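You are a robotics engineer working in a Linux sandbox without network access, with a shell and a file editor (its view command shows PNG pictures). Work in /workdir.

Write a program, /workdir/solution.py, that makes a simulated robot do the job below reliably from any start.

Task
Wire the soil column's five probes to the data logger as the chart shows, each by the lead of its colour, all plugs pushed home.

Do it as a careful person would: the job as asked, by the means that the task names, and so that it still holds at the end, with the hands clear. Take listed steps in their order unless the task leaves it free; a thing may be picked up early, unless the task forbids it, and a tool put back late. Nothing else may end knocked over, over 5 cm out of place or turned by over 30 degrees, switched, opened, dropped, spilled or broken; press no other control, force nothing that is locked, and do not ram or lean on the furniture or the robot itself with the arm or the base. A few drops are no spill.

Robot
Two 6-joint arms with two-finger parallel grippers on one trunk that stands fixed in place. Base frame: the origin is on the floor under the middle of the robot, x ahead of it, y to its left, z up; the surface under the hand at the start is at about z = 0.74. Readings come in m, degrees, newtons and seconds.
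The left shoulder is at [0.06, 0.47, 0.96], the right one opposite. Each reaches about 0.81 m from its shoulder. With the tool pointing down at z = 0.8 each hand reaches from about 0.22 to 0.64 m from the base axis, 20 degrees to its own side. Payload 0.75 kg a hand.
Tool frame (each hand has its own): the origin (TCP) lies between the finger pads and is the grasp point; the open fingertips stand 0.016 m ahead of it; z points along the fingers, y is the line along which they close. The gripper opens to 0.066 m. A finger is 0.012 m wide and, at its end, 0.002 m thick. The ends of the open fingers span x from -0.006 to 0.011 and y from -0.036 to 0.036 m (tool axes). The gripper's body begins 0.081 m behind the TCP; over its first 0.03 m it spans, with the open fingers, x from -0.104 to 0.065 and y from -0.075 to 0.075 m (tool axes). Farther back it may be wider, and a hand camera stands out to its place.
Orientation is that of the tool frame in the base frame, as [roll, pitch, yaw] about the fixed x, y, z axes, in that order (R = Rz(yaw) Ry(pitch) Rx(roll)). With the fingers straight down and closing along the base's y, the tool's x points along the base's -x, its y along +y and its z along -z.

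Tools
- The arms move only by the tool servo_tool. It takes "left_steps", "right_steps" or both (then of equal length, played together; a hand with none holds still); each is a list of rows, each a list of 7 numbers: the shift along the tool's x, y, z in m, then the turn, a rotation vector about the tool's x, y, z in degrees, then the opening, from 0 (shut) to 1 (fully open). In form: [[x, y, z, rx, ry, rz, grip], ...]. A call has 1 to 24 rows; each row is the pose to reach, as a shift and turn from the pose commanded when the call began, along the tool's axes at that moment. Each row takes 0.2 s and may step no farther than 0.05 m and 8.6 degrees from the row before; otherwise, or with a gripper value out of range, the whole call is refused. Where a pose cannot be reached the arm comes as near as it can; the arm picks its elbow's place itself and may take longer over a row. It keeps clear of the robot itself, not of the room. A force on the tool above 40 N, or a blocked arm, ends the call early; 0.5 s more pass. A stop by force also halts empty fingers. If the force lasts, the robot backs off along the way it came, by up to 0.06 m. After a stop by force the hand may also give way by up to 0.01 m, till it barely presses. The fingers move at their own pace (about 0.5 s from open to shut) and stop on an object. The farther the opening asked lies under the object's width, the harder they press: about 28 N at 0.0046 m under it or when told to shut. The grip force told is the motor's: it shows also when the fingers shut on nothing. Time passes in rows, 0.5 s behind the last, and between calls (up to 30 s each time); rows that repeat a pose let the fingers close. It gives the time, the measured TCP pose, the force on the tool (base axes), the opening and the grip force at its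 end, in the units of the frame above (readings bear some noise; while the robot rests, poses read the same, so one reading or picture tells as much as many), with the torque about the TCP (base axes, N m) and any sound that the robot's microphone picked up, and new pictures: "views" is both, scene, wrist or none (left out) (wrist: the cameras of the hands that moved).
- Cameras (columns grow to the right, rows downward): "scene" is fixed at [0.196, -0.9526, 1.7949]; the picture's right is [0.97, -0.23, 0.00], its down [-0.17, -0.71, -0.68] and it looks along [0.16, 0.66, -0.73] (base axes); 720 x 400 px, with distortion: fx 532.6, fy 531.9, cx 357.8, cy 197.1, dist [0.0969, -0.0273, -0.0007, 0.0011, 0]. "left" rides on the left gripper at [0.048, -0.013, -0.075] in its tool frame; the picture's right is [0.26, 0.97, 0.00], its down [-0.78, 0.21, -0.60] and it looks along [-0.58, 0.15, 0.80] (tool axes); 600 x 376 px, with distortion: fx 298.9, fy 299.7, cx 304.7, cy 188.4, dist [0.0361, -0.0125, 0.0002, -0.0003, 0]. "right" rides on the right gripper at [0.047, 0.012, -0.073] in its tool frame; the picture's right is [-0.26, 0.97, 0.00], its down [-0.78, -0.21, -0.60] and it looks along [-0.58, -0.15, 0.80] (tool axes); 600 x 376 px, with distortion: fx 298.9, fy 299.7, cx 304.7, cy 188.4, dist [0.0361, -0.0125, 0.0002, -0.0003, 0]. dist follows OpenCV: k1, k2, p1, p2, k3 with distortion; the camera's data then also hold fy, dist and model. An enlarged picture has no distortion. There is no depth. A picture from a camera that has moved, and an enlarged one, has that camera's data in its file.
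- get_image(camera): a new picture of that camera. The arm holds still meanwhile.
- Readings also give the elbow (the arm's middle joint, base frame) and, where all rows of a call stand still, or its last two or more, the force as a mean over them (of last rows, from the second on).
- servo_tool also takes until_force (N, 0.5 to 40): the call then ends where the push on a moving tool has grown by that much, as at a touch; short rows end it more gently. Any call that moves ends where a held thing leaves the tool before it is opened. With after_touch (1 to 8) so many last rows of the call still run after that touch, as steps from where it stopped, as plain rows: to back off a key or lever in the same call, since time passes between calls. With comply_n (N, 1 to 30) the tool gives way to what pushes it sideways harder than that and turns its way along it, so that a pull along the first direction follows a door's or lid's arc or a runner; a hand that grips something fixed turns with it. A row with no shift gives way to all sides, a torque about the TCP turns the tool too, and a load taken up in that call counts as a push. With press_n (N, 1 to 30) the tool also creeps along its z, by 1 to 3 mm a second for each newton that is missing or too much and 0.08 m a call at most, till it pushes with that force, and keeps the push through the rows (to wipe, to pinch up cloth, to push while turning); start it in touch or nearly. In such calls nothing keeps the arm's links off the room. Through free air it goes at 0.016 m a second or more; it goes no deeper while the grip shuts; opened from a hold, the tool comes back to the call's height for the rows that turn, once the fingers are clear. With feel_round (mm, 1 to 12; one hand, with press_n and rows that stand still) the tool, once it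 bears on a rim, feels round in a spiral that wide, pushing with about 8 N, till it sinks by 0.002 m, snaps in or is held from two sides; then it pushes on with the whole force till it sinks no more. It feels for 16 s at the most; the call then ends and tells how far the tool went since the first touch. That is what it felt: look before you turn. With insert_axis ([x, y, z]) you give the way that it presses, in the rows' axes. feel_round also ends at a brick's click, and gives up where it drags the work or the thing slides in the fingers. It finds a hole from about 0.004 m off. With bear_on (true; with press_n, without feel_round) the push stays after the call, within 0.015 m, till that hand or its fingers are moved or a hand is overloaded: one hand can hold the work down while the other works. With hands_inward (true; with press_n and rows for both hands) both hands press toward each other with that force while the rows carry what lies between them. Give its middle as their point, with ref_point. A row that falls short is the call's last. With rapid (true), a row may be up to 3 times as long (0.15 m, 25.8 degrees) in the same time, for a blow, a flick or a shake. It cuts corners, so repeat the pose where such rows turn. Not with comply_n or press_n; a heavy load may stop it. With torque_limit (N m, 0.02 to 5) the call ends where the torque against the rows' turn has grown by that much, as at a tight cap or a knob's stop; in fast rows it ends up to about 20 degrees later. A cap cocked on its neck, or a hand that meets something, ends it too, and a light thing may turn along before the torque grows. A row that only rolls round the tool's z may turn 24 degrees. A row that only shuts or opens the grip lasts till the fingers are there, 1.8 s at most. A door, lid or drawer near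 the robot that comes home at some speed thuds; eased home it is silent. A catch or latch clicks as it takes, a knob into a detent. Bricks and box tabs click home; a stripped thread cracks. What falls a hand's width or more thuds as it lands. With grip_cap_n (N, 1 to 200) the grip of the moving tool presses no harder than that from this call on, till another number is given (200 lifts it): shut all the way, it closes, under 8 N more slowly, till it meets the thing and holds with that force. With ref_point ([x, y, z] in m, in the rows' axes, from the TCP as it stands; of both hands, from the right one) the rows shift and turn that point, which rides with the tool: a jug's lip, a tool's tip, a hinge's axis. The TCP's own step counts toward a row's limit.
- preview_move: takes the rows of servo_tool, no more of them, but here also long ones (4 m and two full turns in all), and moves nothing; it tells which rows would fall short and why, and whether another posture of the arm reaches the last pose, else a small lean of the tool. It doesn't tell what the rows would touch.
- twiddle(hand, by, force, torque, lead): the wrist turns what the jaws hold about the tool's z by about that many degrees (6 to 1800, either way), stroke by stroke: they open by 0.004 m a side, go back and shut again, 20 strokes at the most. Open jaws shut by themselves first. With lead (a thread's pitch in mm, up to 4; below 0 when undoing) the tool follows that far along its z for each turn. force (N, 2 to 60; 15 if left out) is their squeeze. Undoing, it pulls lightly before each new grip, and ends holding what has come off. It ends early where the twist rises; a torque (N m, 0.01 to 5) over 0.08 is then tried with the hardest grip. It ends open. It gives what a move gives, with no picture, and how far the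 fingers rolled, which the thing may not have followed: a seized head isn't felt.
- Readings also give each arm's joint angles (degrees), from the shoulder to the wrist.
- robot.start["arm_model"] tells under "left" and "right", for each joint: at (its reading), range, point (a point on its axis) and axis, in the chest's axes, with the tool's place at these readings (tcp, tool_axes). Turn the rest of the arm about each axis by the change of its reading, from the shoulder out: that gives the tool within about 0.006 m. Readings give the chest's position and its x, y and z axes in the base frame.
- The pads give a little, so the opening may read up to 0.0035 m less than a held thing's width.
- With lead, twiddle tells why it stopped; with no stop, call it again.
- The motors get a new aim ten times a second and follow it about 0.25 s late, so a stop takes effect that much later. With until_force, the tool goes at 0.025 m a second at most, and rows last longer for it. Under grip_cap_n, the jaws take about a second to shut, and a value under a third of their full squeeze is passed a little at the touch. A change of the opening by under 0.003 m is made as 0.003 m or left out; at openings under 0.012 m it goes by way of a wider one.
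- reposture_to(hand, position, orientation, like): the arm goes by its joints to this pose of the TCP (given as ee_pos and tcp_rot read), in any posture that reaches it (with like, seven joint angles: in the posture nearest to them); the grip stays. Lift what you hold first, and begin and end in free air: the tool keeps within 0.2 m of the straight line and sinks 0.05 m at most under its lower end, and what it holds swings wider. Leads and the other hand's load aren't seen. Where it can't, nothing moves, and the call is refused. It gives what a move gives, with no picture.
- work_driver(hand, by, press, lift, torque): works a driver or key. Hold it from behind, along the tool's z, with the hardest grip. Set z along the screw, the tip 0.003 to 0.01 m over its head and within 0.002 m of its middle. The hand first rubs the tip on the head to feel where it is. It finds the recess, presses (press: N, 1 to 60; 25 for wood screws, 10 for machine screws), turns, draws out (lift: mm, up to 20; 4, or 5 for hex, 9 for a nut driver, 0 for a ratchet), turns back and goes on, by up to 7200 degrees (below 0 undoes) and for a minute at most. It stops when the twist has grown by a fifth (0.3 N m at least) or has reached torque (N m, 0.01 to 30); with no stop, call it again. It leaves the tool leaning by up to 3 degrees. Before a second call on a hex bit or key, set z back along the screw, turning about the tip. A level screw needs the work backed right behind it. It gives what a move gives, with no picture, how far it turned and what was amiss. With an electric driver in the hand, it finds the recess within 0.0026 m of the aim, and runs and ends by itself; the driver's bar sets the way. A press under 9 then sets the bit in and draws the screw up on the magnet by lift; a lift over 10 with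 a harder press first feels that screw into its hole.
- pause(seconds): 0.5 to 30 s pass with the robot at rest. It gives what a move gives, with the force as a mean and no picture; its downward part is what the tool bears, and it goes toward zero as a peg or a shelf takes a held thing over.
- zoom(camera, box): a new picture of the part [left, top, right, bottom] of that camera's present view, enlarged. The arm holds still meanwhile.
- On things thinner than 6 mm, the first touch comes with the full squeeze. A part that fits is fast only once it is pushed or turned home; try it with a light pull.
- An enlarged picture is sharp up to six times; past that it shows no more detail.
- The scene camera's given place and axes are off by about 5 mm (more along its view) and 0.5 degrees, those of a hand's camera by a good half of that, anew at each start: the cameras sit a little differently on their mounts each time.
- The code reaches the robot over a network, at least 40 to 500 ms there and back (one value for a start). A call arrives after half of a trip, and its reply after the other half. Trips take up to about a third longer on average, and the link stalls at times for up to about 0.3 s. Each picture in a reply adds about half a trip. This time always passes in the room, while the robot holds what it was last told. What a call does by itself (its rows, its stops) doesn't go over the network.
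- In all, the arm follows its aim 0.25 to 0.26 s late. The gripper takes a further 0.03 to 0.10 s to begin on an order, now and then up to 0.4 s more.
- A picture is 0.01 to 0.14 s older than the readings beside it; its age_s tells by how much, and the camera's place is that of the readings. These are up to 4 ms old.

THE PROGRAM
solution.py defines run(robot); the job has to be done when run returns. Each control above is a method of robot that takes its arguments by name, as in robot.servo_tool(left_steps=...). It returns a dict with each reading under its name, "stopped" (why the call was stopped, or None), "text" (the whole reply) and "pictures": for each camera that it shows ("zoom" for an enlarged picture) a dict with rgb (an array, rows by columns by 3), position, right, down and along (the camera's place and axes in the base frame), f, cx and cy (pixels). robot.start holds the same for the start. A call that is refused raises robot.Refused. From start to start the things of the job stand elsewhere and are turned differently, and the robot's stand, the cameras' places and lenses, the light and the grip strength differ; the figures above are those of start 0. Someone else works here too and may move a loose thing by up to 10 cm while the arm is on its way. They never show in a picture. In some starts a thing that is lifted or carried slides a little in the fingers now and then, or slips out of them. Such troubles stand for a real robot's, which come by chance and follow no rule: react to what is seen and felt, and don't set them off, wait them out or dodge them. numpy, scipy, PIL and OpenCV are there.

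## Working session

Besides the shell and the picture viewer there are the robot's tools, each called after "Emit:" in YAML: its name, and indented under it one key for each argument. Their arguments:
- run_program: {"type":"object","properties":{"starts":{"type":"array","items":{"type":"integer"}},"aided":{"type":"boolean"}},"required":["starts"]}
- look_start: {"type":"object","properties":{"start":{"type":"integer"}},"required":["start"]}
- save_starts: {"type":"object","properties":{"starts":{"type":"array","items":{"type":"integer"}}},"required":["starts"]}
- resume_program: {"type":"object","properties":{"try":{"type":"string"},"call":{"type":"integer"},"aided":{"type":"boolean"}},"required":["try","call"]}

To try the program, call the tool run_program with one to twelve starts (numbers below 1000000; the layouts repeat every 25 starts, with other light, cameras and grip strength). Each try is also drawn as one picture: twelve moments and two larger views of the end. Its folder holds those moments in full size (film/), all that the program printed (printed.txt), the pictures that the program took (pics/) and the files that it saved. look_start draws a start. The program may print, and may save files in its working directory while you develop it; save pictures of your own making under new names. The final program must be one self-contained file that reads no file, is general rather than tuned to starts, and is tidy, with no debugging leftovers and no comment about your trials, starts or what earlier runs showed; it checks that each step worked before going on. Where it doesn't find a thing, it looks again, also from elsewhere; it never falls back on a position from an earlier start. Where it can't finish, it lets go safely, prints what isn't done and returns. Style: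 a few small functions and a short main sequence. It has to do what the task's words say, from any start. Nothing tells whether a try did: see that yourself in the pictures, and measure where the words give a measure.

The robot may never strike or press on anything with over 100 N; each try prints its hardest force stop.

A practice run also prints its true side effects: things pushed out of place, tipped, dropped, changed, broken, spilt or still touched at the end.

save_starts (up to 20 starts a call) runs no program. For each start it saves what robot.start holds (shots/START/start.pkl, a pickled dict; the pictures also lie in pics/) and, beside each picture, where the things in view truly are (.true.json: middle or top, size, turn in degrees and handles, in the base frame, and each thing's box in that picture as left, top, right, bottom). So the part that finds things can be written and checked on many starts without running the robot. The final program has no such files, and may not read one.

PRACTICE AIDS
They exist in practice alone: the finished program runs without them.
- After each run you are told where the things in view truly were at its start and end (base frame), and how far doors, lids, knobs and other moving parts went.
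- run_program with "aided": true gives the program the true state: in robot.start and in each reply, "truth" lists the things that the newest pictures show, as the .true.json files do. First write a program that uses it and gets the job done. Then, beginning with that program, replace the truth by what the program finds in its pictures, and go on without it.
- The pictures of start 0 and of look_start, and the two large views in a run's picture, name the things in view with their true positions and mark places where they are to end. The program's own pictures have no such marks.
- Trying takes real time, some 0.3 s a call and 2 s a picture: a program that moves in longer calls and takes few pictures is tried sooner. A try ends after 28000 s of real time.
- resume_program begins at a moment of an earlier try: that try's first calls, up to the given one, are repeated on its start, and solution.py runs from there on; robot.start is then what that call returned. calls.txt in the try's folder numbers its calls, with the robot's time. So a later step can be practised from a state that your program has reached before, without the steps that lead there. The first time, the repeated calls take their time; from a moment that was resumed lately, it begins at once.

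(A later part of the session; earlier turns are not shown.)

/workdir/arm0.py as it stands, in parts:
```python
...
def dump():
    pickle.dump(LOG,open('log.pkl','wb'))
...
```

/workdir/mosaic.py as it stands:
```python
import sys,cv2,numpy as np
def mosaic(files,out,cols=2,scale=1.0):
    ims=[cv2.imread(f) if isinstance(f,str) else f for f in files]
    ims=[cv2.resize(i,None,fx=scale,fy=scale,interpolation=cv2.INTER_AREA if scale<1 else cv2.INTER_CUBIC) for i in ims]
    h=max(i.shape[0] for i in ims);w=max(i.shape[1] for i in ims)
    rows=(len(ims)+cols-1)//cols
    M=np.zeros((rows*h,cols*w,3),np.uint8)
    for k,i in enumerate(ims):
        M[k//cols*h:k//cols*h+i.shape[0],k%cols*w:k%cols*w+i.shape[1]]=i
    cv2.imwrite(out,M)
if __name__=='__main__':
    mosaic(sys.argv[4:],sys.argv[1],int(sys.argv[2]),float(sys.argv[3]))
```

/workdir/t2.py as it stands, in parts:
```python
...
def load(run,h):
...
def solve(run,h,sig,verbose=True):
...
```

View /workdir/v/a.png

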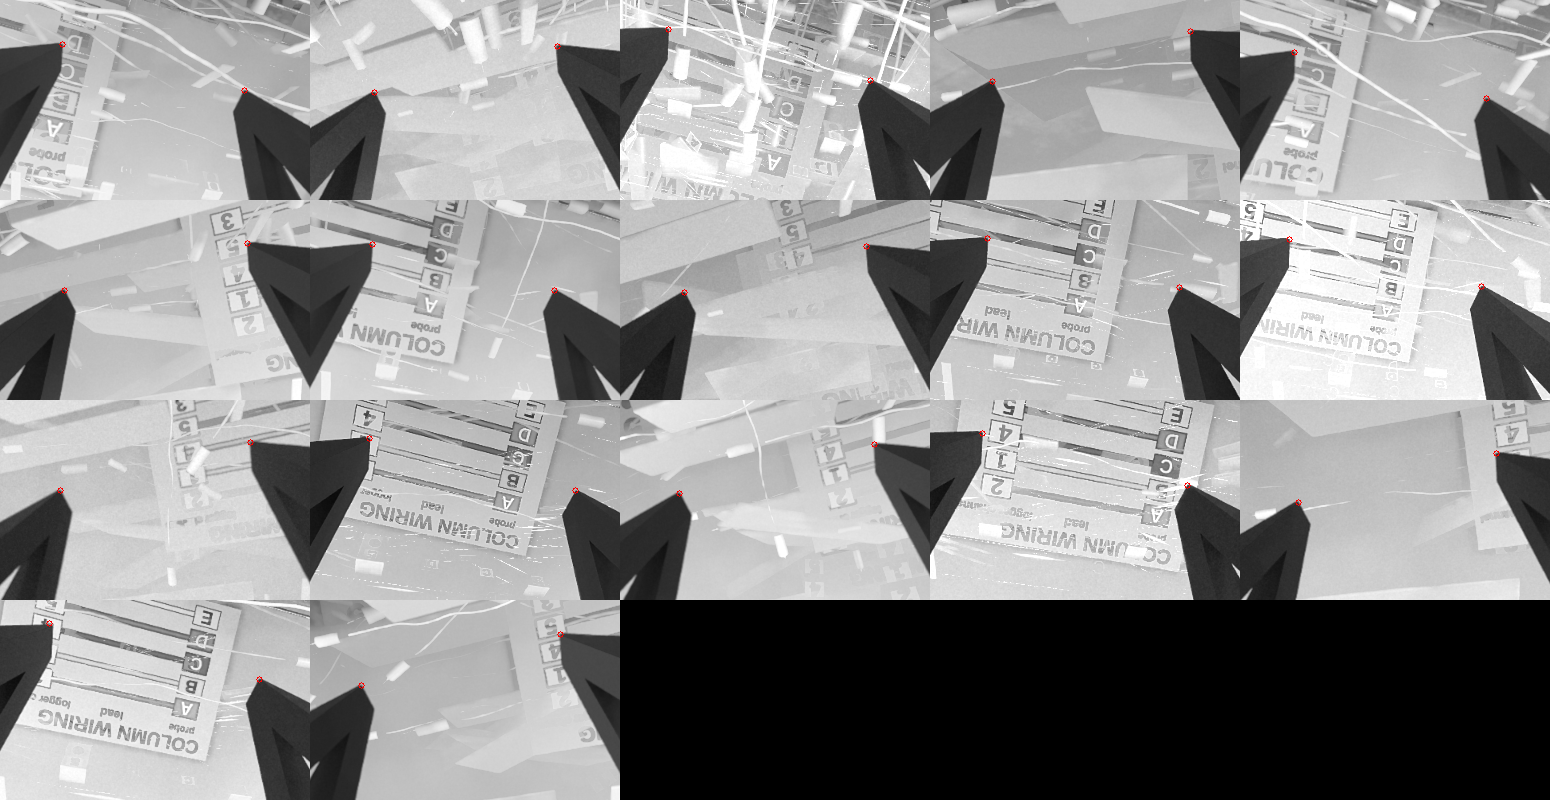

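```bash
cd /workdir; mkdir -p src; cat > src/a_head.py <<'E'
"""Wire the soil column's probes to the data logger, as the wall chart shows.

The left hand serves the probes and the right hand the logger.  Each hand first
calibrates itself on its row of sockets; then it takes one plug at a time from
the bench, measures it in the fingers and pushes it home.
"""
import cv2
import numpy as np
from scipy.ndimage import map_coordinates
from scipy.optimize import least_squares, linear_sum_assignment
from scipy.spatial.transform import Rotation

COLOURS = ("red", "yellow", "green", "blue", "white")
UP = np.array([0.0, 0.0, 1.0])
BENCH_Z = 0.74

# Sizes of the parts, in m.
PLUG_RADIUS = 0.007
PLUG_HALF = 0.015                # half the length of the coloured barrel
PIN = 0.014
SOCKET_RADIUS = 0.0055           # of the black disc
SOCKET_HEIGHT = 0.053            # above the bench
SOCKET_PITCH = {"left": 0.060, "right": 0.045}

# The robot.
JOINTS = [0, 1, 3, 4, 5, 6]
PLAY = np.radians([0.15, 0.85, 0.45, 0.2, 0.33, 0.2])   # lag of each joint by friction
FULL_OPENING = 0.066
FINGERTIP = 0.016
FINGER_CORNERS = np.array([[0.007, -0.0335, FINGERTIP], [0.007, 0.0335, FINGERTIP]])


class Trouble(Exception):
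    """A step did not work."""


# ---------------------------------------------------------------- geometry

def rot(vector):
    return cv2.Rodrigues(np.asarray(vector, float))[0]


def rotvec(matrix):
    return Rotation.from_matrix(matrix).as_rotvec()


def unit(vector):
    return vector / np.linalg.norm(vector, axis=-1, keepdims=True)


def level(heading):
    """The level direction with this heading (degrees from the base's x)."""
    return np.array([np.cos(np.radians(heading)), np.sin(np.radians(heading)), 0.0])


def heading_of(vector):
    return np.degrees(np.arctan2(vector[1], vector[0]))


def tool_axes(heading, tilt, roll=0.0):
    """Fingers down, tilted towards the heading and then rolled about it (degrees)."""
    heading, tilt, roll = np.radians([heading, tilt, roll])
    return rot([0, 0, heading]) @ rot([roll, 0, 0]) @ rot([0, -tilt, 0]) @ np.diag([-1.0, 1.0, -1.0])


E
cat > src/b_arm.py <<'E'
# ---------------------------------------------------------------- arm and camera

class Arm:
    """One arm.  Poses are those of the real fingers: the readings plus the calibration."""

    def __init__(self, robot, side):
        self.robot, self.side = robot, side
        self.sign = 1 if side == "left" else -1
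        model, chest = robot.start["arm_model"][side], np.array(robot.start["chest position"])
        self.axes = unit(np.array(model["axis"])[JOINTS])
        self.points = np.array(model["point"])[JOINTS] + chest
        self.zero = np.radians(model["at"])[JOINTS]
        self.limits = np.radians(model["range"])[JOINTS]
        self.tcp = np.array(model["tcp"]) + chest
        self.tcp_axes = Rotation.from_matrix(np.array(model["tool_axes"]).T).as_matrix()
        self.errors = np.zeros(12)   # joint offsets, camera's shift (tool axes) and turn (own axes)
        self.play = np.zeros(6)      # how far the command leads each joint
        self.opening = FULL_OPENING
        self.read(robot.start)

    def forward(self, joints):
        """Place, axes and Jacobian of the TCP."""
        turn, shift, axes, points = np.eye(3), np.zeros(3), [], []
        for axis, point, angle in zip(self.axes, self.points, joints - self.zero):
            axes.append(turn @ axis)
            points.append(turn @ point + shift)
            step = rot(axis * angle)
            shift, turn = turn @ (point - step @ point) + shift, turn @ step
        place, axes = turn @ self.tcp + shift, np.array(axes)
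        return place, turn @ self.tcp_axes, np.vstack([np.cross(axes, place - points).T, axes.T])

    def inverse(self, place, axes, joints):
        """The joint angles near the given ones that reach a pose, or None."""
        for _ in range(40):
            now, now_axes, jacobian = self.forward(joints)
            miss = np.r_[place - now, rotvec(axes @ now_axes.T)]
            if np.abs(miss).max() < 2e-5:
                return joints
            step = np.linalg.solve(jacobian.T @ jacobian + 1e-6 * np.eye(6), jacobian.T @ miss)
            joints = joints + step * min(1.0, 0.4 / np.abs(step).max())
        return None

    def posture(self, place, axes):
        """Readings at which the fingers have this pose, elbow up and wrist bent down, or None."""
        joints = self.inverse(place, axes, self.zero)
        if joints is None:
            return None
        if joints[4] < 0:
            joints = joints * [1, 1, 1, 1, -1, 1] + [0, 0, 0, np.pi, 0, np.pi]
        joints = (joints - self.errors[:6] + np.pi) % (2 * np.pi) - np.pi
        return joints if self.room(joints) > 0 else None

    def room(self, joints):
        """Degrees to spare before a joint's limit, the stretched elbow or the straight wrist."""
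        spare = np.degrees(np.minimum(joints - self.limits[:, 0], self.limits[:, 1] - joints))
        return min(spare.min() - 3, np.degrees(joints[2]) - 12, np.degrees(joints[4]) - 6)

    def read(self, reply):
        angles = np.radians(reply[self.side + "_joint angles"])[JOINTS]
        axes = Rotation.from_euler("xyz", reply[self.side + "_tcp_rot"], degrees=True).as_matrix()
        joints = self.inverse(np.array(reply[self.side + "_ee_pos"]), axes, angles)
        self.joints = angles if joints is None or np.abs(joints - angles).max() > 0.02 else joints
        self.force = np.array(reply[self.side + "_ft_force"])
        self.width = reply[self.side + "_width"]

    def pose(self):
        return self.forward(self.joints + self.errors[:6])[:2]

    def rows(self, commands):
        """Rows for servo_tool that lead through these commanded joint angles."""
        origin, frame, _ = self.forward(self.joints + self.play)
        rows = []
        for command in commands:
            place, axes, _ = self.forward(command)
            row = np.r_[(place - origin) @ frame, np.degrees(rotvec(frame.T @ axes)), self.opening / FULL_OPENING]
            rows.append(row.tolist())
        return rows

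    def send(self, rows, **options):
        reply = self.robot.servo_tool(**{self.side + "_steps": rows}, **options)
        self.read(reply)
        return reply

    def move(self, place, axes=None, step=0.035, **options):
        """Go to a pose by the joints, leading each by its play.  Returns the last reply."""
        goal = self.posture(np.asarray(place, float), self.pose()[1] if axes is None else axes)
        if goal is None:
            raise Trouble("the place is out of reach")
        while True:
            way = goal - self.joints
            play = np.where(np.abs(way) > 3e-4, PLAY * np.sign(way), self.play)
            speeds = np.abs([self.forward(self.joints + way * part)[2] @ way for part in (0, 0.5, 1)])
            count = int(max(np.linalg.norm(speeds[:, :3], axis=1).max() / min(step, 0.03),
                            np.linalg.norm(speeds[:, 3:], axis=1).max() / 0.1, np.abs(way).max() / 0.15)) + 1
            commands = [self.joints + way * (k + 1) / count + play for k in range(min(count, 24))]
            reply = self.send(self.rows(commands), **options)
            self.play = np.clip(commands[-1] - self.joints, -PLAY, PLAY)
            trace(self, place, axes, reply)
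            if count <= 24 or reply["stopped"] or np.abs(goal - self.joints).max() > np.abs(way).max() - 0.05:
                return reply

    def grip(self, opening):
        self.opening = opening
        return self.send(self.rows([self.joints + self.play]))

    def look(self, box=None):
        """A picture from this hand's camera; with a box, an enlarged one."""
        if box is None:
            return View(self, self.robot.get_image(camera=self.side)["pictures"][self.side])
        return View(self, self.robot.zoom(camera=self.side, box=[int(x) for x in box])["pictures"]["zoom"])

    def look_from(self, place, axes):
        return View(self, self.move(place, axes, views="wrist")["pictures"][self.side])


class View:
    """A picture from a hand's camera, with the camera's calibrated pose."""

    def __init__(self, arm, picture):
        self.arm, self.joints, self.rgb = arm, arm.joints, np.ascontiguousarray(picture["rgb"])
        self.focal = np.array([picture["f"], picture.get("fy", picture["f"])])
        self.middle = np.array([picture["cx"], picture["cy"]])
        self.dist = np.array(picture.get("dist", np.zeros(5)), float)
        place, axes, _ = arm.forward(self.joints)
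        camera = Rotation.from_matrix(np.array([picture["right"], picture["down"], picture["along"]]).T)
        self.mount = (np.array(picture["position"]) - place) @ axes, axes.T @ camera.as_matrix()
        self.update(arm.errors)

    def update(self, errors):
        self.hand = self.arm.forward(self.joints + errors[:6])[:2]
        self.place = self.hand[0] + self.hand[1] @ (self.mount[0] + errors[6:9])
        self.axes = self.hand[1] @ self.mount[1] @ rot(errors[9:])

    def project(self, points):
        x, y, depth = np.moveaxis((points - self.place) @ self.axes, -1, 0)
        depth = np.maximum(depth, 1e-3)
        x, y = x / depth, y / depth
        square = np.minimum(x * x + y * y, 2.0)
        k1, k2, p1, p2 = self.dist[:4]
        scale = 1 + k1 * square + k2 * square ** 2
        bent = [x * scale + 2 * p1 * x * y + p2 * (square + 2 * x * x),
                y * scale + 2 * p2 * x * y + p1 * (square + 2 * y * y)]
        return np.stack(bent, -1) * self.focal + self.middle

    def rays(self, pixels):
        """Directions through these pixels, scaled to unit depth."""
        flat = (np.reshape(pixels, (-1, 1, 2)) - self.middle) / self.focal
        flat = cv2.undistortPoints(flat, np.eye(3), self.dist).reshape(-1, 2)
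        return np.c_[flat, np.ones(len(flat))] @ self.axes.T

    def shows(self, pixels, margin=0):
        size = np.array(self.rgb.shape[1::-1])
        return np.all((pixels >= margin) & (pixels <= size - 1 - margin), axis=-1)

    def sample(self, points):
        """The picture's colours at a grid of points in the room."""
        pixels = self.project(points).astype(np.float32)
        return cv2.remap(self.rgb, pixels, None, cv2.INTER_LINEAR)


E
cat > src/c_sockets.py <<'E'
# ---------------------------------------------------------------- sockets and calibration

def sample_at(image, pixels):
    return map_coordinates(image, [pixels[..., 1], pixels[..., 0]], order=1, mode="nearest")


def ellipse_spokes(ellipse, count=32):
    (_, _), (width, height), angle = ellipse
    turn = np.linspace(0, 2 * np.pi, count, endpoint=False)
    spokes = (width * np.cos(turn) + 1j * height * np.sin(turn)) / 2 * np.exp(1j * np.radians(angle))
    return np.c_[spokes.real, spokes.imag]


def refine_disc(value, ellipse):
    """Fit the rim of a dark blob; returns the ellipse if it is a black disc round a metal ring."""
    radii = np.linspace(0, 1.5, 31)
    for _ in range(2):
        spokes = ellipse_spokes(ellipse)
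        profile = sample_at(value, ellipse[0] + spokes[:, None] * radii[:, None])
        rise = np.clip(np.diff(profile[:, 14:]), 0, None) ** 2 + 1e-6
        rim = ellipse[0] + spokes * (rise @ (radii[14:-1] + 0.025) / rise.sum(1))[:, None]
        ellipse = cv2.fitEllipse(rim.astype(np.float32))
    mean = np.median(profile, 0)
    dark, ring, around = mean[13:17].min(), mean[5:11].max(), np.percentile(profile[:, 26], 15)
    plain = np.percentile(profile[:, 15], 90) < dark + 0.4 * (around - dark)
    hollow = mean[0] < ring and profile[:, :11].max() < dark + 0.8 * (np.median(profile[:, 26]) - dark) + 25
    return ellipse if around > 1.6 * dark + 10 and ring > dark + 2 and plain and hollow else None


def find_discs(view):
    """The sockets in a picture: rows of column, row and long diameter, in pixels."""
    value = cv2.GaussianBlur(view.rgb.max(2).astype(np.float32), (0, 0), 0.5)
    discs = []
    for limit in (35, 45, 60, 80, 105):
        contours, _ = cv2.findContours((value < limit).astype(np.uint8), cv2.RETR_LIST, cv2.CHAIN_APPROX_NONE)
        for contour in contours:
            if not 16 <= len(contour) <= 900:
                continue
            middle, size, angle = cv2.fitEllipse(contour)
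            if not (min(size) > 5 and max(size) < 2.6 * min(size)):
                continue
            if abs(cv2.contourArea(contour) / (np.pi / 4 * size[0] * size[1]) - 1) > 0.08:
                continue
            if all(np.hypot(*(disc[:2] - middle)) > disc[2] / 2 for disc in discs):
                ellipse = refine_disc(value, (middle, (size[0] + 1, size[1] + 1), angle))
                if ellipse:
                    discs.append(np.array([*ellipse[0], max(ellipse[1])]))
    return np.reshape(discs, (-1, 3))


def socket_row(row, pitch):
    """The five sockets, from left to right, of a row given as middle and heading."""
    return row[:3] + np.outer(np.arange(5) - 2, level(row[3] - 90)) * pitch


def match_discs(view, discs, sockets, reach):
    """Pairs of socket number and pixel, for the discs within reach (m) of a socket."""
    pairs = []
    for number, socket in enumerate(sockets):
        depth = (socket - view.place) @ view.axes[:, 2]
        misses = np.linalg.norm(discs[:, :2] - view.project(socket), axis=1) * depth / view.focal[0]
        if depth > 0 and len(discs) and misses.min() < reach:
            pairs.append((number, discs[misses.argmin(), :2]))
    return pairs


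def guess_row(view, pitch):
    """Middle and heading of a row of five sockets that shows whole in this picture, or None."""
    discs = find_discs(view)
    if len(discs) < 5:
        return None
    rays = view.rays(discs[:, :2])
    best, best_miss = None, 0.004
    for first in rays:
        for last in rays:
            ends = np.array([first, last]) / -np.array([[first[2]], [last[2]]])
            if max(first[2], last[2]) > -0.05 or ends[0, 1] - ends[1, 1] < 0.05:
                continue
            drop = 4 * pitch / (ends[0, 1] - ends[1, 1])
            ends = view.place + ends * drop
            misses = np.linalg.norm(discs[:, None, :2] - view.project(np.linspace(*ends, 5)), axis=2).min(0)
            miss = misses.max() * np.linalg.norm(ends.mean(0) - view.place) / view.focal[0]
            if miss < best_miss and abs(ends[0, 2] - BENCH_Z - SOCKET_HEIGHT) < 0.06:
                best, best_miss = np.r_[ends.mean(0), 0.0], miss
    return best


def camera_shift(views):
    """How far the camera sits from its given place, told by the corners of the open fingers."""
    brightest = np.max([view.rgb.max(2) for view in views], axis=0)
    brightest = cv2.resize(brightest, None, fx=4, fy=4, interpolation=cv2.INTER_CUBIC)
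    view, shift = views[-1], np.zeros(3)
    corners = []
    for corner in FINGER_CORNERS:
        column, row = (4 * view.project(view.hand[0] + view.hand[1] @ corner)).astype(int)
        left, top = column - 160, row - 160
        patch = brightest[top:row + 200, left:column + 160]
        dark = (patch < np.mean(np.percentile(patch, [5, 80]))).astype(np.uint8)
        _, labels, stats, _ = cv2.connectedComponentsWithStats(cv2.morphologyEx(dark, cv2.MORPH_OPEN, np.ones((3, 3))))
        rows, columns = np.nonzero(labels == 1 + stats[1:, cv2.CC_STAT_AREA].argmax())
        near = corner[1] * view.mount[0][1] > 0
        reach = -rows - np.sign(corner[1]) * columns * (1.0 if near else 0.45)
        tip = reach > reach.max() - 2
        corners.append((np.array([left + columns[tip].mean(), top + rows[tip].mean()]) + 0.5) / 4 - 0.5)
    rays = view.rays(corners) @ view.hand[1]
    depths = np.linalg.lstsq(np.c_[-rays[0], rays[1]], FINGER_CORNERS[1] - FINGER_CORNERS[0], rcond=None)[0]
    return (FINGER_CORNERS - rays * depths[:, None]).mean(0) - view.mount[0]


def adjust(arm, sightings, row, shift):
    """Fit the arm's errors and the row to the sightings; returns the row and the misses in pixels."""
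    expected = np.r_[np.zeros(6), shift, np.zeros(3), row[:2], BENCH_Z + SOCKET_HEIGHT, 0]
    spread = np.r_[np.radians([0.3, 1, 1, 2, 2, 2]), [0.0005] * 3, np.radians([0.3] * 3), 0.1, 0.1, 0.002, 5]

    def misses(guess):
        sockets, result = socket_row(guess[12:], SOCKET_PITCH[arm.side]), []
        for view, pairs in sightings:
            view.update(guess[:12])
            result += [view.project(sockets[number]) - pixel for number, pixel in pairs]
        return np.ravel(result)

    fit = least_squares(lambda guess: np.r_[misses(guess) / 0.4, (guess - expected) / spread],
                        np.r_[arm.errors, row], x_scale=spread, loss="soft_l1", max_nfev=25)
    arm.errors = fit.x[:12]
    return fit.x[12:], np.linalg.norm(misses(fit.x).reshape(-1, 2), axis=1)


def aim(view, point, pixel, distance, axes):
    """The TCP's place from which the camera, with these tool axes, shows a point at a pixel."""
    offset = view.place + unit(view.rays(pixel)[0]) * distance - view.hand[0]
    return point - axes @ (offset @ view.hand[1])


def survey_sockets(arm):
    """Find this hand's row of sockets and calibrate the arm on it.  Returns sockets and pictures."""
    pitch, views, row = SOCKET_PITCH[arm.side], [], None
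    for x, y in ((0.37, 0.17), (0.37, 0.25), (0.37, 0.09), (0.43, 0.17), (0.43, 0.09), (0.43, 0.25), (0.37, 0.33)):
        y = y + 0.04 if arm.side == "left" else 0.04 - y
        views.append(arm.look_from([x, y, 0.92], tool_axes(0, 42, -10 * arm.sign)))
        row = guess_row(views[-1], pitch)
        if row is not None:
            break
    else:
        raise Trouble("the sockets were not found")
    sightings = [(views[-1], match_discs(views[-1], find_discs(views[-1]), socket_row(row, pitch), 0.008))]
    for heading, tilt, roll, distance, pixel in SURVEY:
        axes = tool_axes(heading * arm.sign, tilt, roll * arm.sign)
        pixel = views[0].middle + [arm.sign * pixel[0], pixel[1]]
        place = aim(views[-1], row[:3], pixel, distance, axes)
        if arm.posture(place, axes) is not None:
            views.append(arm.look_from(place, axes))
            pairs = match_discs(views[-1], find_discs(views[-1]), socket_row(row, pitch), 0.35 * pitch)
            sightings.append((views[-1], pairs))
            row, misses = adjust(arm, sightings, row, np.zeros(3))
    for view in views:
        view.update(np.zeros(12))
    row, misses = adjust(arm, sightings, row, camera_shift(views))
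    say(arm.side, 'cal', np.degrees(arm.errors[:6]).round(2), (arm.errors[6:9]*1000).round(1), np.degrees(arm.errors[9:]).round(2), row, len(misses), np.percentile(misses,[50,90]).round(2), [len(p) for v,p in sightings])
    if len(misses) < 15 or np.median(misses) > 1.5:
        raise Trouble("the arm could not be calibrated")
    for view in views:
        view.update(arm.errors)
    return socket_row(row, pitch), views


SURVEY = ((0, 25, -30, 0.2, (0, -120)), (-25, 20, -25, 0.2, (0, -120)), (-25, 25, 15, 0.22, (0, -120)), (0, 5, 0, 0.24, (0, -60)),
          (25, 25, 0, 0.22, (20, -120)), (20, 30, -30, 0.2, (20, -120)), (0, 35, -15, 0.17, (0, -120)))


E
cat > src/z_debug.py <<'E'
import pickle, traceback
np.set_printoptions(precision=4, suppress=True, linewidth=200)
LOG=[]
OUT=open('out.txt','w') if __name__!='lib' else None
def say(*a): print(*a,file=OUT,flush=True)
def trace(arm,place,axes,o):
    p,R=arm.pose()
    say('  ',len(LOG)-1,arm.side[0],'to',np.asarray(place),'err',((p-place)*1000).round(1),'' if axes is None else np.degrees(rotvec(R@axes.T)).round(1),'F',arm.force,'w',arm.width,'t',o['t'],o['text'].split('t: ')[0][:260].strip())
class Rec:
    def __init__(s, robot):
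        s.r=robot; s.Refused=robot.Refused; s.start=robot.start
        LOG.append(('start',{},dict(robot.start)))
    def __getattr__(s,n):
        f=getattr(s.r,n)
        def g(**k):
            o=f(**k); LOG.append((n,k,dict(o)))
            return o
        return g
def run(robot):
    try:
        main(Rec(robot))
    except Exception:
        say(traceback.format_exc()); print(traceback.format_exc()[-400:])
    finally:
        pickle.dump(LOG,open('log.pkl','wb'))
E
cat > t7.py <<'E'
import pickle,numpy as np
src=''.join(open(f'src/{n}.py').read() for n in ('a_head','b_arm','c_sockets','z_debug'))
__name__='lib';exec(src)
class Fake:
    def __init__(s,n): s.start=pickle.load(open(f'shots/{n}/start.pkl','rb'))
r=Fake(0)
for side,S in (('left',[(0.54,0.18),(0.59,0.18),(0.54,0.33),(0.59,0.28)]),('right',[(0.54,-0.24),(0.59,-0.24),(0.54,-0.09),(0.59,-0.14)])):
    a=Arm(r,side);v=View(a,r.start['pictures'][side])
    for x,y in ((0.37,0.09),(0.37,0.17),(0.37,0.25),(0.43,0.09),(0.37,0.33)):
        y = y + 0.04 if side == "left" else 0.04 - y
        q=a.posture(np.array([x,y,0.92]),tool_axes(0,42,-10*a.sign));print(side,x,y,None if q is None else np.degrees(q).round())
    for heading, tilt, roll, distance, pixel in SURVEY:
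        out=f'{heading,tilt,roll}'
        for s in S:
            axes=tool_axes(heading*a.sign,tilt,roll*a.sign);p=aim(v,np.r_[s,0.793],v.middle+[a.sign*pixel[0],pixel[1]],distance,axes)
            q=a.posture(p,axes);out+=f' {(p-np.r_[s,0.793]).round(3) if s==S[0] else ""} {None if q is None else np.degrees(q[2:5]).round()}'
        print(out)
    for tilt in (10,20,30):
      for roll in (0,15,25,35):
        out=f'ins {tilt} {roll} '
        for s in S:
          for k in (-2,2):
            q=a.posture(np.array([s[0]-0.02,s[1]+k*SOCKET_PITCH[side],0.80]),tool_axes(0,tilt,-roll*a.sign))
            out+='    none     ' if q is None else '%4d%4d%4d |'%tuple(np.degrees(q[2:5]))
        print(out)
E
python3 t7.py
```

```text
left 0.37 0.13 [ 61.  11. 115. -57.  38. 106.]
left 0.37 0.21000000000000002 [ 53.   1. 129. -63.  31. 107.]
left 0.37 0.29 [ 41.  -9. 141. -66.  22. 102.]
left 0.43 0.13 [ 53.  17. 107. -54.  35.  97.]
left 0.37 0.37 [ 23. -18. 149. -51.  10.  74.]
(0, 25, -30) [-0.051  0.053  0.093] [113.  45.  21.]  [101.  40.  26.]  [120.  56.  34.]  [107.  49.  32.]
(-25, 20, -25) [-0.018  0.06   0.101] [91. 35. 50.]  [76. 33. 56.]  [96. 37. 58.]  [82. 35. 60.]
(-25, 25, 15) [-0.072 -0.003  0.118] [ 95. -29.  47.]  [ 84. -26.  49.]  [116. -26.  34.]  [100. -24.  40.]
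(0, 5, 0) [-0.063 -0.013  0.137] [69. -3. 75.]  [52. -3. 83.]  [92. -2. 66.]  [72. -2. 74.]
(25, 25, 0) [-0.049 -0.039  0.124] [ 70. -25.  69.]  [ 55. -24.  73.]  [ 99. -26.  52.]  [ 79. -24.  60.]
(20, 30, -30) [-0.068  0.019  0.096] [115. -50.  14.]  [105. -34.  15.]  None  [116.   4.   8.]
(0, 35, -15) [-0.046  0.022  0.074] [110. -36.  16.]  [ 99. -22.  18.]  [124.  33.   8.]  [110.   4.  12.]
ins 10 0   35  -7  74 |  92  -5  44 |    none       77  -4  51 |  80  -6  51 | 101   0  39 |  51  -5  65 |  85  -1  46 |
ins 10 15   57   6  52 |  97  18  37 |  31   6  65 |  82  16  44 |  87  13  39 | 101  23  41 |  64  10  50 |  87  20  45 |
ins 10 25   66  19  42 |  99  37  38 |  46  18  52 |  85  32  44 |  92  32  36 | 100  37  46 |  70  25  44 |  87  34  48 |
ins 10 35   73  39  35 | 101  53  41 |  55  33  43 |  86  47  46 |  95  52  36 |  99  47  53 |  74  43  41 |  87  46  53 |
ins 20 0   52 -16  59 | 101 -15  30 |    none       88 -11  36 |  89 -17  38 | 110  -2  23 |  64 -14  50 |  95  -5  31 |
ins 20 15   67  -4  39 | 105  19  22 |  50  -2  47 |  92  17  29 |  96   7  25 | 110  34  27 |  75   3  35 |  97  26  30 |
ins 20 25   75  10  27 | 108  49  23 |  59  11  35 |  94  40  29 | 100  37  21 | 109  51  34 |  80  23  28 |  97  44  34 |
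ins 20 35   81  39  20 | 109  71  30 |  67  32  27 |  96  61  33 | 103  69  23 | 108  61  43 |  84  51  26 |  97  58  41 |
ins 30 0   62 -29  48 | 108 -40  19 |  44 -25  55 |  96 -29  22 |  96 -37  28 | 118 -11   8 |  75 -29  38 | 104 -18  15 |
ins 30 15   75 -24  29 | 113  23   6 |  61 -16  34 | 101  17  13 | 103 -18  11 | 118  65  16 |  83 -12  21 | 105  44  16 |
ins 30 25   82 -15  16 | 115  87  12 |  68  -5  22 | 103  63  15 | 107  60   6 | 117  76  26 |  88  17  13 | 106  67  23 |
ins 30 35     none      116 103  23 |  74  25  12 | 104  87  23 | 109 110  15 | 116  82  36 |  91  74  12 | 105  79  32 |
right 0.37 -0.049999999999999996 [ 66.  23.  97. -51.  46. 102.]
right 0.37 -0.13 [ 61.  11. 115. -57.  38. 106.]
right 0.37 -0.21 [ 53.   1. 129. -63.  31. 107.]
right 0.43 -0.049999999999999996 [ 59.  27.  89. -48.  43.  93.]
right 0.37 -0.29000000000000004 [ 41.  -9. 141. -65.  22. 102.]
(0, 25, -30) [-0.053 -0.053  0.094] [118.  53.  25.]  [106.  47.  29.]  [102.  24.  19.]  [97. 33. 25.]
(-25, 20, -25) [-0.02  -0.061  0.102] [95. 37. 53.]  [81. 34. 58.]  [82. 31. 49.]  [73. 31. 56.]
(-25, 25, 15) [-0.074  0.003  0.118] [106. -29.  42.]  [ 95. -26.  43.]  [ 75. -28.  58.]  [ 76. -26.  54.]
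(0, 5, 0) [-0.065  0.014  0.139] [81. -3. 71.]  [66. -2. 76.]  [41. -3. 88.]  [37. -3. 90.]
(25, 25, 0) [-0.05   0.04   0.124] [ 84. -26.  62.]  [ 71. -24.  65.]  [ 35. -24.  86.]  [ 39. -24.  82.]
(20, 30, -30) [-0.07  -0.018  0.096] [123. -46.   8.]  [113. -20.  10.]  [100. -46.  24.]  [ 99. -36.  19.]
(0, 35, -15) [-0.048 -0.021  0.074] [117. -26.  10.]  [107. -11.  14.]  [ 95. -36.  26.]  [ 93. -26.  22.]
ins 10 0   95  -4  42 |  67  -7  57 |  81  -3  49 |  48  -6  66 |  74  -6  54 |    none       67  -5  56 |    none     
ins 10 15   99  20  38 |  78  10  43 |  85  18  44 |  62  10  51 |  83  12  41 |  30   3  65 |  75  13  46 |    none     
ins 10 25  100  37  39 |  84  27  36 |  86  33  45 |  68  24  44 |  88  30  36 |  47  14  49 |  79  29  43 |  42  17  53 |
ins 10 35  101  53  43 |  88  49  34 |  87  47  48 |  73  42  41 |  92  51  35 |  58  30  38 |  82  46  43 |  53  32  44 |
ins 20 0  104 -13  28 |  77 -17  45 |  91 -10  34 |  62 -14  51 |  83 -17  41 |    none       78 -14  42 |    none     
ins 20 15  107  24  22 |  87   0  29 |  94  20  29 |  73   2  36 |  92   3  26 |  47  -6  49 |  85   9  30 |  46  -2  49 |
ins 20 25  109  51  25 |  92  25  21 |  96  42  30 |  79  22  28 |  96  31  21 |  59   3  35 |  89  33  27 |  57  10  37 |
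ins 20 35  110  70  32 |  96  61  20 |  97  60  35 |  83  49  26 | 100  66  22 |  67  23  23 |  92  58  29 |  64  30  28 |
ins 30 0  111 -40  16 |  85 -34  35 |  99 -27  20 |  72 -28  39 |  91 -36  31 |  35 -26  62 |  87 -30  29 |  39 -25  57 |
ins 30 15  115  43   7 |  94 -24  17 | 103  27  13 |  82 -13  22 |  99 -22  14 |  57 -22  38 |  94  -2  15 |  58 -16  36 |
ins 30 25  116  87  15 |  99   9   6 | 104  66  17 |  86  13  13 |    none       66 -17  24 |  97  45  12 |  66  -6  23 |
ins 30 35  117  99  26 | 102 106   9 | 105  85  26 |  90  71  12 | 106 109  12 |  74  -3  11 |  99  86  17 |  72  21  13 |
```

```bash
cd /workdir; cat > src/d_plugs.py <<'E'
# ---------------------------------------------------------------- plugs

def tint(rgb, colour):
    """How strongly each pixel shows this colour."""
    red, green, blue = np.moveaxis(rgb.astype(np.float32), -1, 0)
    if colour == "white":
        return np.minimum(np.minimum(red, green), 1.2 * blue)
    strength = {"red": red - green - np.abs(green - blue),
                "yellow": np.minimum(red, green) - 1.3 * blue - np.maximum(red - 1.5 * green, 0),
                "green": 1.5 * (green - np.maximum(red, blue)),
                "blue": 1.3 * (blue - np.maximum(red, green))}[colour]
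    return np.maximum(strength, 0)


def barrel_points():
    turn = np.linspace(0, 2 * np.pi, 36, endpoint=False)
    rims = [(end * (PLUG_HALF - back), PLUG_RADIUS - inset) for end in (-1, 1) for back, inset in ((0, 0.0009), (0.0009, 0))]
    return np.vstack([np.c_[np.full(len(turn), x), radius * np.cos(turn), radius * np.sin(turn)] for x, radius in rims])


BARREL = barrel_points()


class Plug:
    """The middle of a plug's barrel and its axes; x points along the pin."""

    def __init__(self, middle, axes, quality=0.0):
        self.middle, self.axes, self.quality = middle, axes, quality

    @property
    def pin(self):
        return self.axes[:, 0]

    def at(self, distance):
        """Points on the plug's axis, so far ahead of its middle."""
        return self.middle + np.multiply.outer(distance, self.pin)

    def carried(self, place, axes):
        """This plug, given in the frame of a hand, when the hand has that pose."""
        return Plug(place + axes @ self.middle, axes @ self.axes, self.quality)

    def seen_from(self, place, axes):
        return Plug((self.middle - place) @ axes, axes.T @ self.axes, self.quality)


def outline(view, plug, count=64):
    """Evenly spaced points of the barrel's outline (plug's frame), with their normals in the picture."""
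    pixels = view.project(plug.middle + BARREL @ plug.axes.T)
    hull = cv2.convexHull(pixels.astype(np.float32), returnPoints=False).ravel()
    hull = np.r_[hull, hull[0]]
    edges = np.diff(pixels[hull], axis=0)
    run = np.r_[0, np.cumsum(np.linalg.norm(edges, axis=1))]
    marks = np.linspace(0, run[-1], count, endpoint=False)
    points = np.column_stack([np.interp(marks, run, values) for values in BARREL[hull].T])
    normals = unit(edges[np.searchsorted(run, marks, side="right") - 1])[:, ::-1] * [1, -1]
    return points, normals


def fit_plug(view, strength, guess, spread, reaches=(0.004, 0.003, 0.002, 0.001)):
    """Lay the barrel's outline on the edges of its colour.  spread: how far it may shift, pitch and yaw."""
    def moved(change):
        return Plug(guess.middle + guess.axes @ change[:3], guess.axes @ rot([0, *change[3:]]))

    def pixels(change, points):
        plug = moved(change)
        return view.project(plug.middle + points @ plug.axes.T)

    scale = view.focal[0] / np.linalg.norm(guess.middle - view.place)
    noise = max(0.5, 0.00015 * scale)
    change, spread = np.zeros(5), np.array(spread)
    for reach in reaches:
        points, normals = outline(view, moved(change))
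        starts = pixels(change, points)
        steps = np.linspace(-1, 1, 41) * max(reach * scale, 3)
        profile = sample_at(strength, starts[:, None] + normals[:, None] * steps[:, None])
        fall = np.clip(profile[:, :-4] - profile[:, 4:], 0, None)
        weights = np.clip(fall - 0.6 * fall.max(1, keepdims=True), 0, None) + 1e-6
        peak = steps[2:-2][fall.argmax(1)]
        weights *= np.abs(steps[2:-2] - peak[:, None]) < 3.5
        edges = starts + normals * (weights @ steps[2:-2] / weights.sum(1))[:, None]
        inner = np.median(profile[:, :8])
        good = (profile[:, :20].max(1) - profile[:, 20:].min(1) > 0.3 * inner + 5) & view.shows(edges, 1)

        def misses(change):
            return ((pixels(change, points) - edges) * normals).sum(1)[good] / noise

        change = least_squares(lambda change: np.r_[misses(change), 2 * change / spread], change, x_scale=spread,
                               loss="cauchy", f_scale=max(reach * scale / noise / 4, 1.5), max_nfev=8).x
    plug = moved(change)
    plug.quality = np.sum(np.abs(misses(change)) < 2.5) / len(points)
    return plug


def top_view(view, xs, ys, height):
    """The picture as seen from straight above, on a level plane; rows follow xs, columns ys."""
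    grid = np.stack(np.broadcast_arrays(xs[:, None], ys[None], height), -1)
    return view.sample(grid), grid


def barrel_kernels(cell):
    along, across = np.meshgrid(*[np.arange(-0.021, 0.0211, cell)] * 2, indexing="ij")
    for heading in range(0, 180, 15):
        x, y = np.abs(rot([0, 0, -np.radians(heading)])[:2, :2] @ [along.ravel(), across.ravel()])
        inside, beside = (x < 0.014) & (y < 0.0065), (x < 0.014) & (y > 0.011) & (y < 0.015)
        yield heading, (inside / inside.sum() - beside / beside.sum()).reshape(along.shape).astype(np.float32)


def pin_evidence(view, strength, plug):
    """Above zero where the bright pin is ahead of the barrel and the black boot and the cord behind it."""
    def along(image, distances):
        pixels = view.project(plug.at(np.array(distances))[:, None] + np.outer([-0.001, 0, 0.001], plug.axes[:, 1]))
        return np.where(view.shows(pixels), sample_at(image, pixels), np.nan).max(1)

    inner = np.nanmedian(np.r_[along(strength, [-0.008, 0, 0.008]), 1])
    cord, bright = np.array([0.032, 0.035, 0.038]), np.array([0.022, 0.0235, 0.025])
    grey = view.rgb.min(2).astype(np.float32)
    ends = [np.nan_to_num(along(strength, -end * cord) / inner).clip(0, 0.8).mean()
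            + np.nan_to_num(along(grey, end * bright) / 200, nan=0.3).clip(0, 0.8).mean() for end in (1, -1)]
    return ends[0] - ends[1]


def find_plugs(view, colour, front):
    """The plugs of one colour that lie on the bench before the line x = front, the clearest first."""
    cell = 0.0015
    xs, ys = np.arange(0.15, front + 0.05, cell), view.place[1] + np.arange(-0.4, 0.4, cell)
    top, grid = top_view(view, xs, ys, BENCH_Z + PLUG_RADIUS)
    top, strength = tint(top, colour), cv2.GaussianBlur(tint(view.rgb, colour), (0, 0), 0.6)
    headings, responses = zip(*[(heading, cv2.filter2D(top, -1, kernel)) for heading, kernel in barrel_kernels(cell)])
    best = np.max(responses, axis=0) * (unit(view.place - grid)[..., 2] > 0.45)
    plugs = []
    for _ in range(8):
        row, column = np.unravel_index(best.argmax(), best.shape)
        if best[row, column] < 25:
            break
        cv2.circle(best, (int(column), int(row)), int(0.016 / cell), 0, -1)
        heading = headings[np.argmax([response[row, column] for response in responses])]
        guess = Plug(grid[row, column], rot([0, 0, np.radians(heading)]))
        plug = fit_plug(view, strength, guess, [0.02, 0.02, 0.003, 0.04, 0.4])
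        evidence = pin_evidence(view, strength, plug)
        if evidence < 0:
            plug.axes = plug.axes * [-1, -1, 1]
        plug.evidence = abs(evidence); plug.resp = np.max(responses, axis=0)[row, column]
        if plug.quality > 0.3 and all(np.linalg.norm(plug.middle - other.middle) > 0.01 for other in plugs):
            plugs.append(plug)
    return sorted(plugs, key=lambda plug: -plug.quality)


E
cat > lib.py <<'E'
import pickle,json,glob,time,numpy as np
src=''.join(open(f).read() for f in sorted(glob.glob('/workdir/src/*.py')))
exec(src)
from mosaic import mosaic
class Fake:
    def __init__(s,start): s.start=start
def views_of(run,side,errors=None):
    L=pickle.load(open(run+'/log.pkl','rb'));a=Arm(Fake(L[0][2]),side);V=[]
    if errors is not None:a.errors=errors
    for i,(n,k,o) in enumerate(L):
        if side+'_ee_pos' in o:a.read(o)
        for c,p in o.get('pictures',{}).items():
            if c==side or c=='zoom' and k['camera']==side:
                v=View(a,p);v.call=i;v.zoom=c=='zoom';v.truth=o.get('truth');v.width=a.width;V.append(v)
    return a,V
def recal(a,V):
    row=None;S=[]
    for v in V:
        if row is None: row=guess_row(v,SOCKET_PITCH[a.side])
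    if row is None: return None
    for it in range(2):
        S=[(v,match_discs(v,find_discs(v),socket_row(row,SOCKET_PITCH[a.side]),0.018 if it==0 else 0.006)) for v in V]
        for v in V:v.update(np.zeros(12))
        row,m=adjust(a,S,row,camera_shift(V))
    print(a.side,np.degrees(a.errors[:6]).round(2),(a.errors[6:9]*1000).round(1),np.degrees(a.errors[9:]).round(2),row,len(m),np.percentile(m,[50,90]).round(2))
    for v in V:v.update(a.errors)
    return row
def draw(im,v,p,col=(255,0,255)):
    pts,_=outline(v,p);px=v.project(p.middle+pts@p.axes.T)
    cv2.polylines(im,[(px*16).astype(np.int32)],True,col,1,cv2.LINE_AA,4)
    t=v.project(p.at(PLUG_HALF+PIN));cv2.circle(im,tuple((t*16).astype(int)),40,col,1,cv2.LINE_AA,4)
E
cat > t8.py <<'E'
from lib import *
for run in ('runs/005_start0','runs/005_start8','runs/007_start12','runs/007_start19'):
  for side in ('left','right'):
    a,V=views_of(run,side);V=[v for v in V if not v.zoom];t0=time.time()
    row=recal(a,V)
    if row is None: print('no row');continue
    T=[t for t in V[0].truth if 'plug' in t['name']];T+=[t for v in V for t in v.truth if 'plug' in t['name']]
    good=[];bad=[]
    for v in V[-10:]+V[:1]:
        for c in COLOURS:
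            for p in find_plugs(v,c,row[0]):
                e=min((p.at(0.002)-t['centre'] for t in T if t['name'].startswith(c)),key=np.linalg.norm)
                if np.linalg.norm(e)<0.02: good.append([*e*1000,p.quality,p.evidence,p.resp,p.pin[1]*np.sign(p.middle[1])])
                else: bad.append((c,p.middle.round(2),round(p.quality,2),round(p.evidence,2),round(p.resp)))
    g=np.array(good);print(' n',len(g),'mean',g[:,:3].mean(0).round(1),'sd',g[:,:3].std(0).round(1),'q',np.sort(g[:,3])[:6].round(2),'ev',np.sort(g[:,4])[:6].round(2),'resp',g[:,5].min(),'flipped',g[g[:,6]<0][:,3:5].round(2).tolist(),round(time.time()-t0))
    print(' bad',len(bad),[(b[0],b[1].tolist(),float(b[2]),float(b[3]),b[4]) for b in bad if b[2]>0.5])
E
python3 t8.py
```

```text
no row
right [-0.   -0.11 -0.54  0.92 -0.32  0.55] [ 5.3  0.4 -8.7] [0.04 0.15 0.59] [ 0.5441 -0.2361  0.7995  0.6277] 39 [0.46 0.8 ]
 n 75 mean [5.2 0.7 0.2] sd [2.8 7.9 2.3] q [0.31 0.33 0.34 0.36 0.39 0.39] ev [0.01 0.03 0.03 0.03 0.04 0.04] resp 26.12285614013672 flipped [[0.47, 0.01], [0.47, 0.07], [0.31, 0.05], [0.5, 0.03], [0.39, 0.24], [0.42, 0.65]] 15
 bad 88 [('blue', [0.55, -0.02, 0.76], 0.81, 0.5400000214576721, 40), ('blue', [0.61, 0.01, 0.7], 0.81, 0.18000000715255737, 30), ('blue', [0.55, 0.03, 0.76], 0.75, 0.009999999776482582, 26), ('blue', [0.55, -0.01, 0.76], 0.73, 0.6499999761581421, 38), ('blue', [0.55, 0.01, 0.76], 0.73, 0.1899999976158142, 31), ('blue', [0.55, -0.03, 0.77], 0.66, 0.30000001192092896, 38), ('white', [0.65, -0.41, 0.65], 0.7, 0.009999999776482582, 72), ('white', [0.35, -0.68, 0.75], 0.53, 0.009999999776482582, 77), ('white', [0.47, -0.5, 0.77], 0.52, 0.4099999964237213, 78), ('red', [0.47, -0.41, 0.75], 0.52, 0.09000000357627869, 59), ('white', [0.59, -0.64, 0.75], 0.67, 0.009999999776482582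, 54), ('blue', [0.39, -0.33, 0.73], 1.0, 1.3700000047683716, 66), ('blue', [0.61, 0.28, 0.67], 0.78, 0.15000000596046448, 39), ('blue', [0.56, 0.22, 0.75], 0.58, 0.14000000059604645, 44)]
left [ 0.01 -0.36 -0.14  7.45  4.82 -1.87] [ 2.3  1.1 -1.2] [-0.12  0.01  0.06] [0.5205 0.2198 0.8001 1.8224] 6 [0.04 0.09]Traceback (most recent call last):
  File "/workdir/t8.py", line 15, in <module>
    g=np.array(good);print(' n',len(g),'mean',g[:,:3].mean(0).round(1),'sd',g[:,:3].std(0).round(1),'q',np.sort(g[:,3])[:6].round(2),'ev',np.sort(g[:,4])[:6].round(2),'resp',g[:,5].min(),'flipped',g[g[:,6]<0][:,3:5].round(2).tolist(),round(time.time()-t0))
                                              ~^^^^^^
IndexError: too many indices for array: array is 1-dimensional, but 2 were indexed
```

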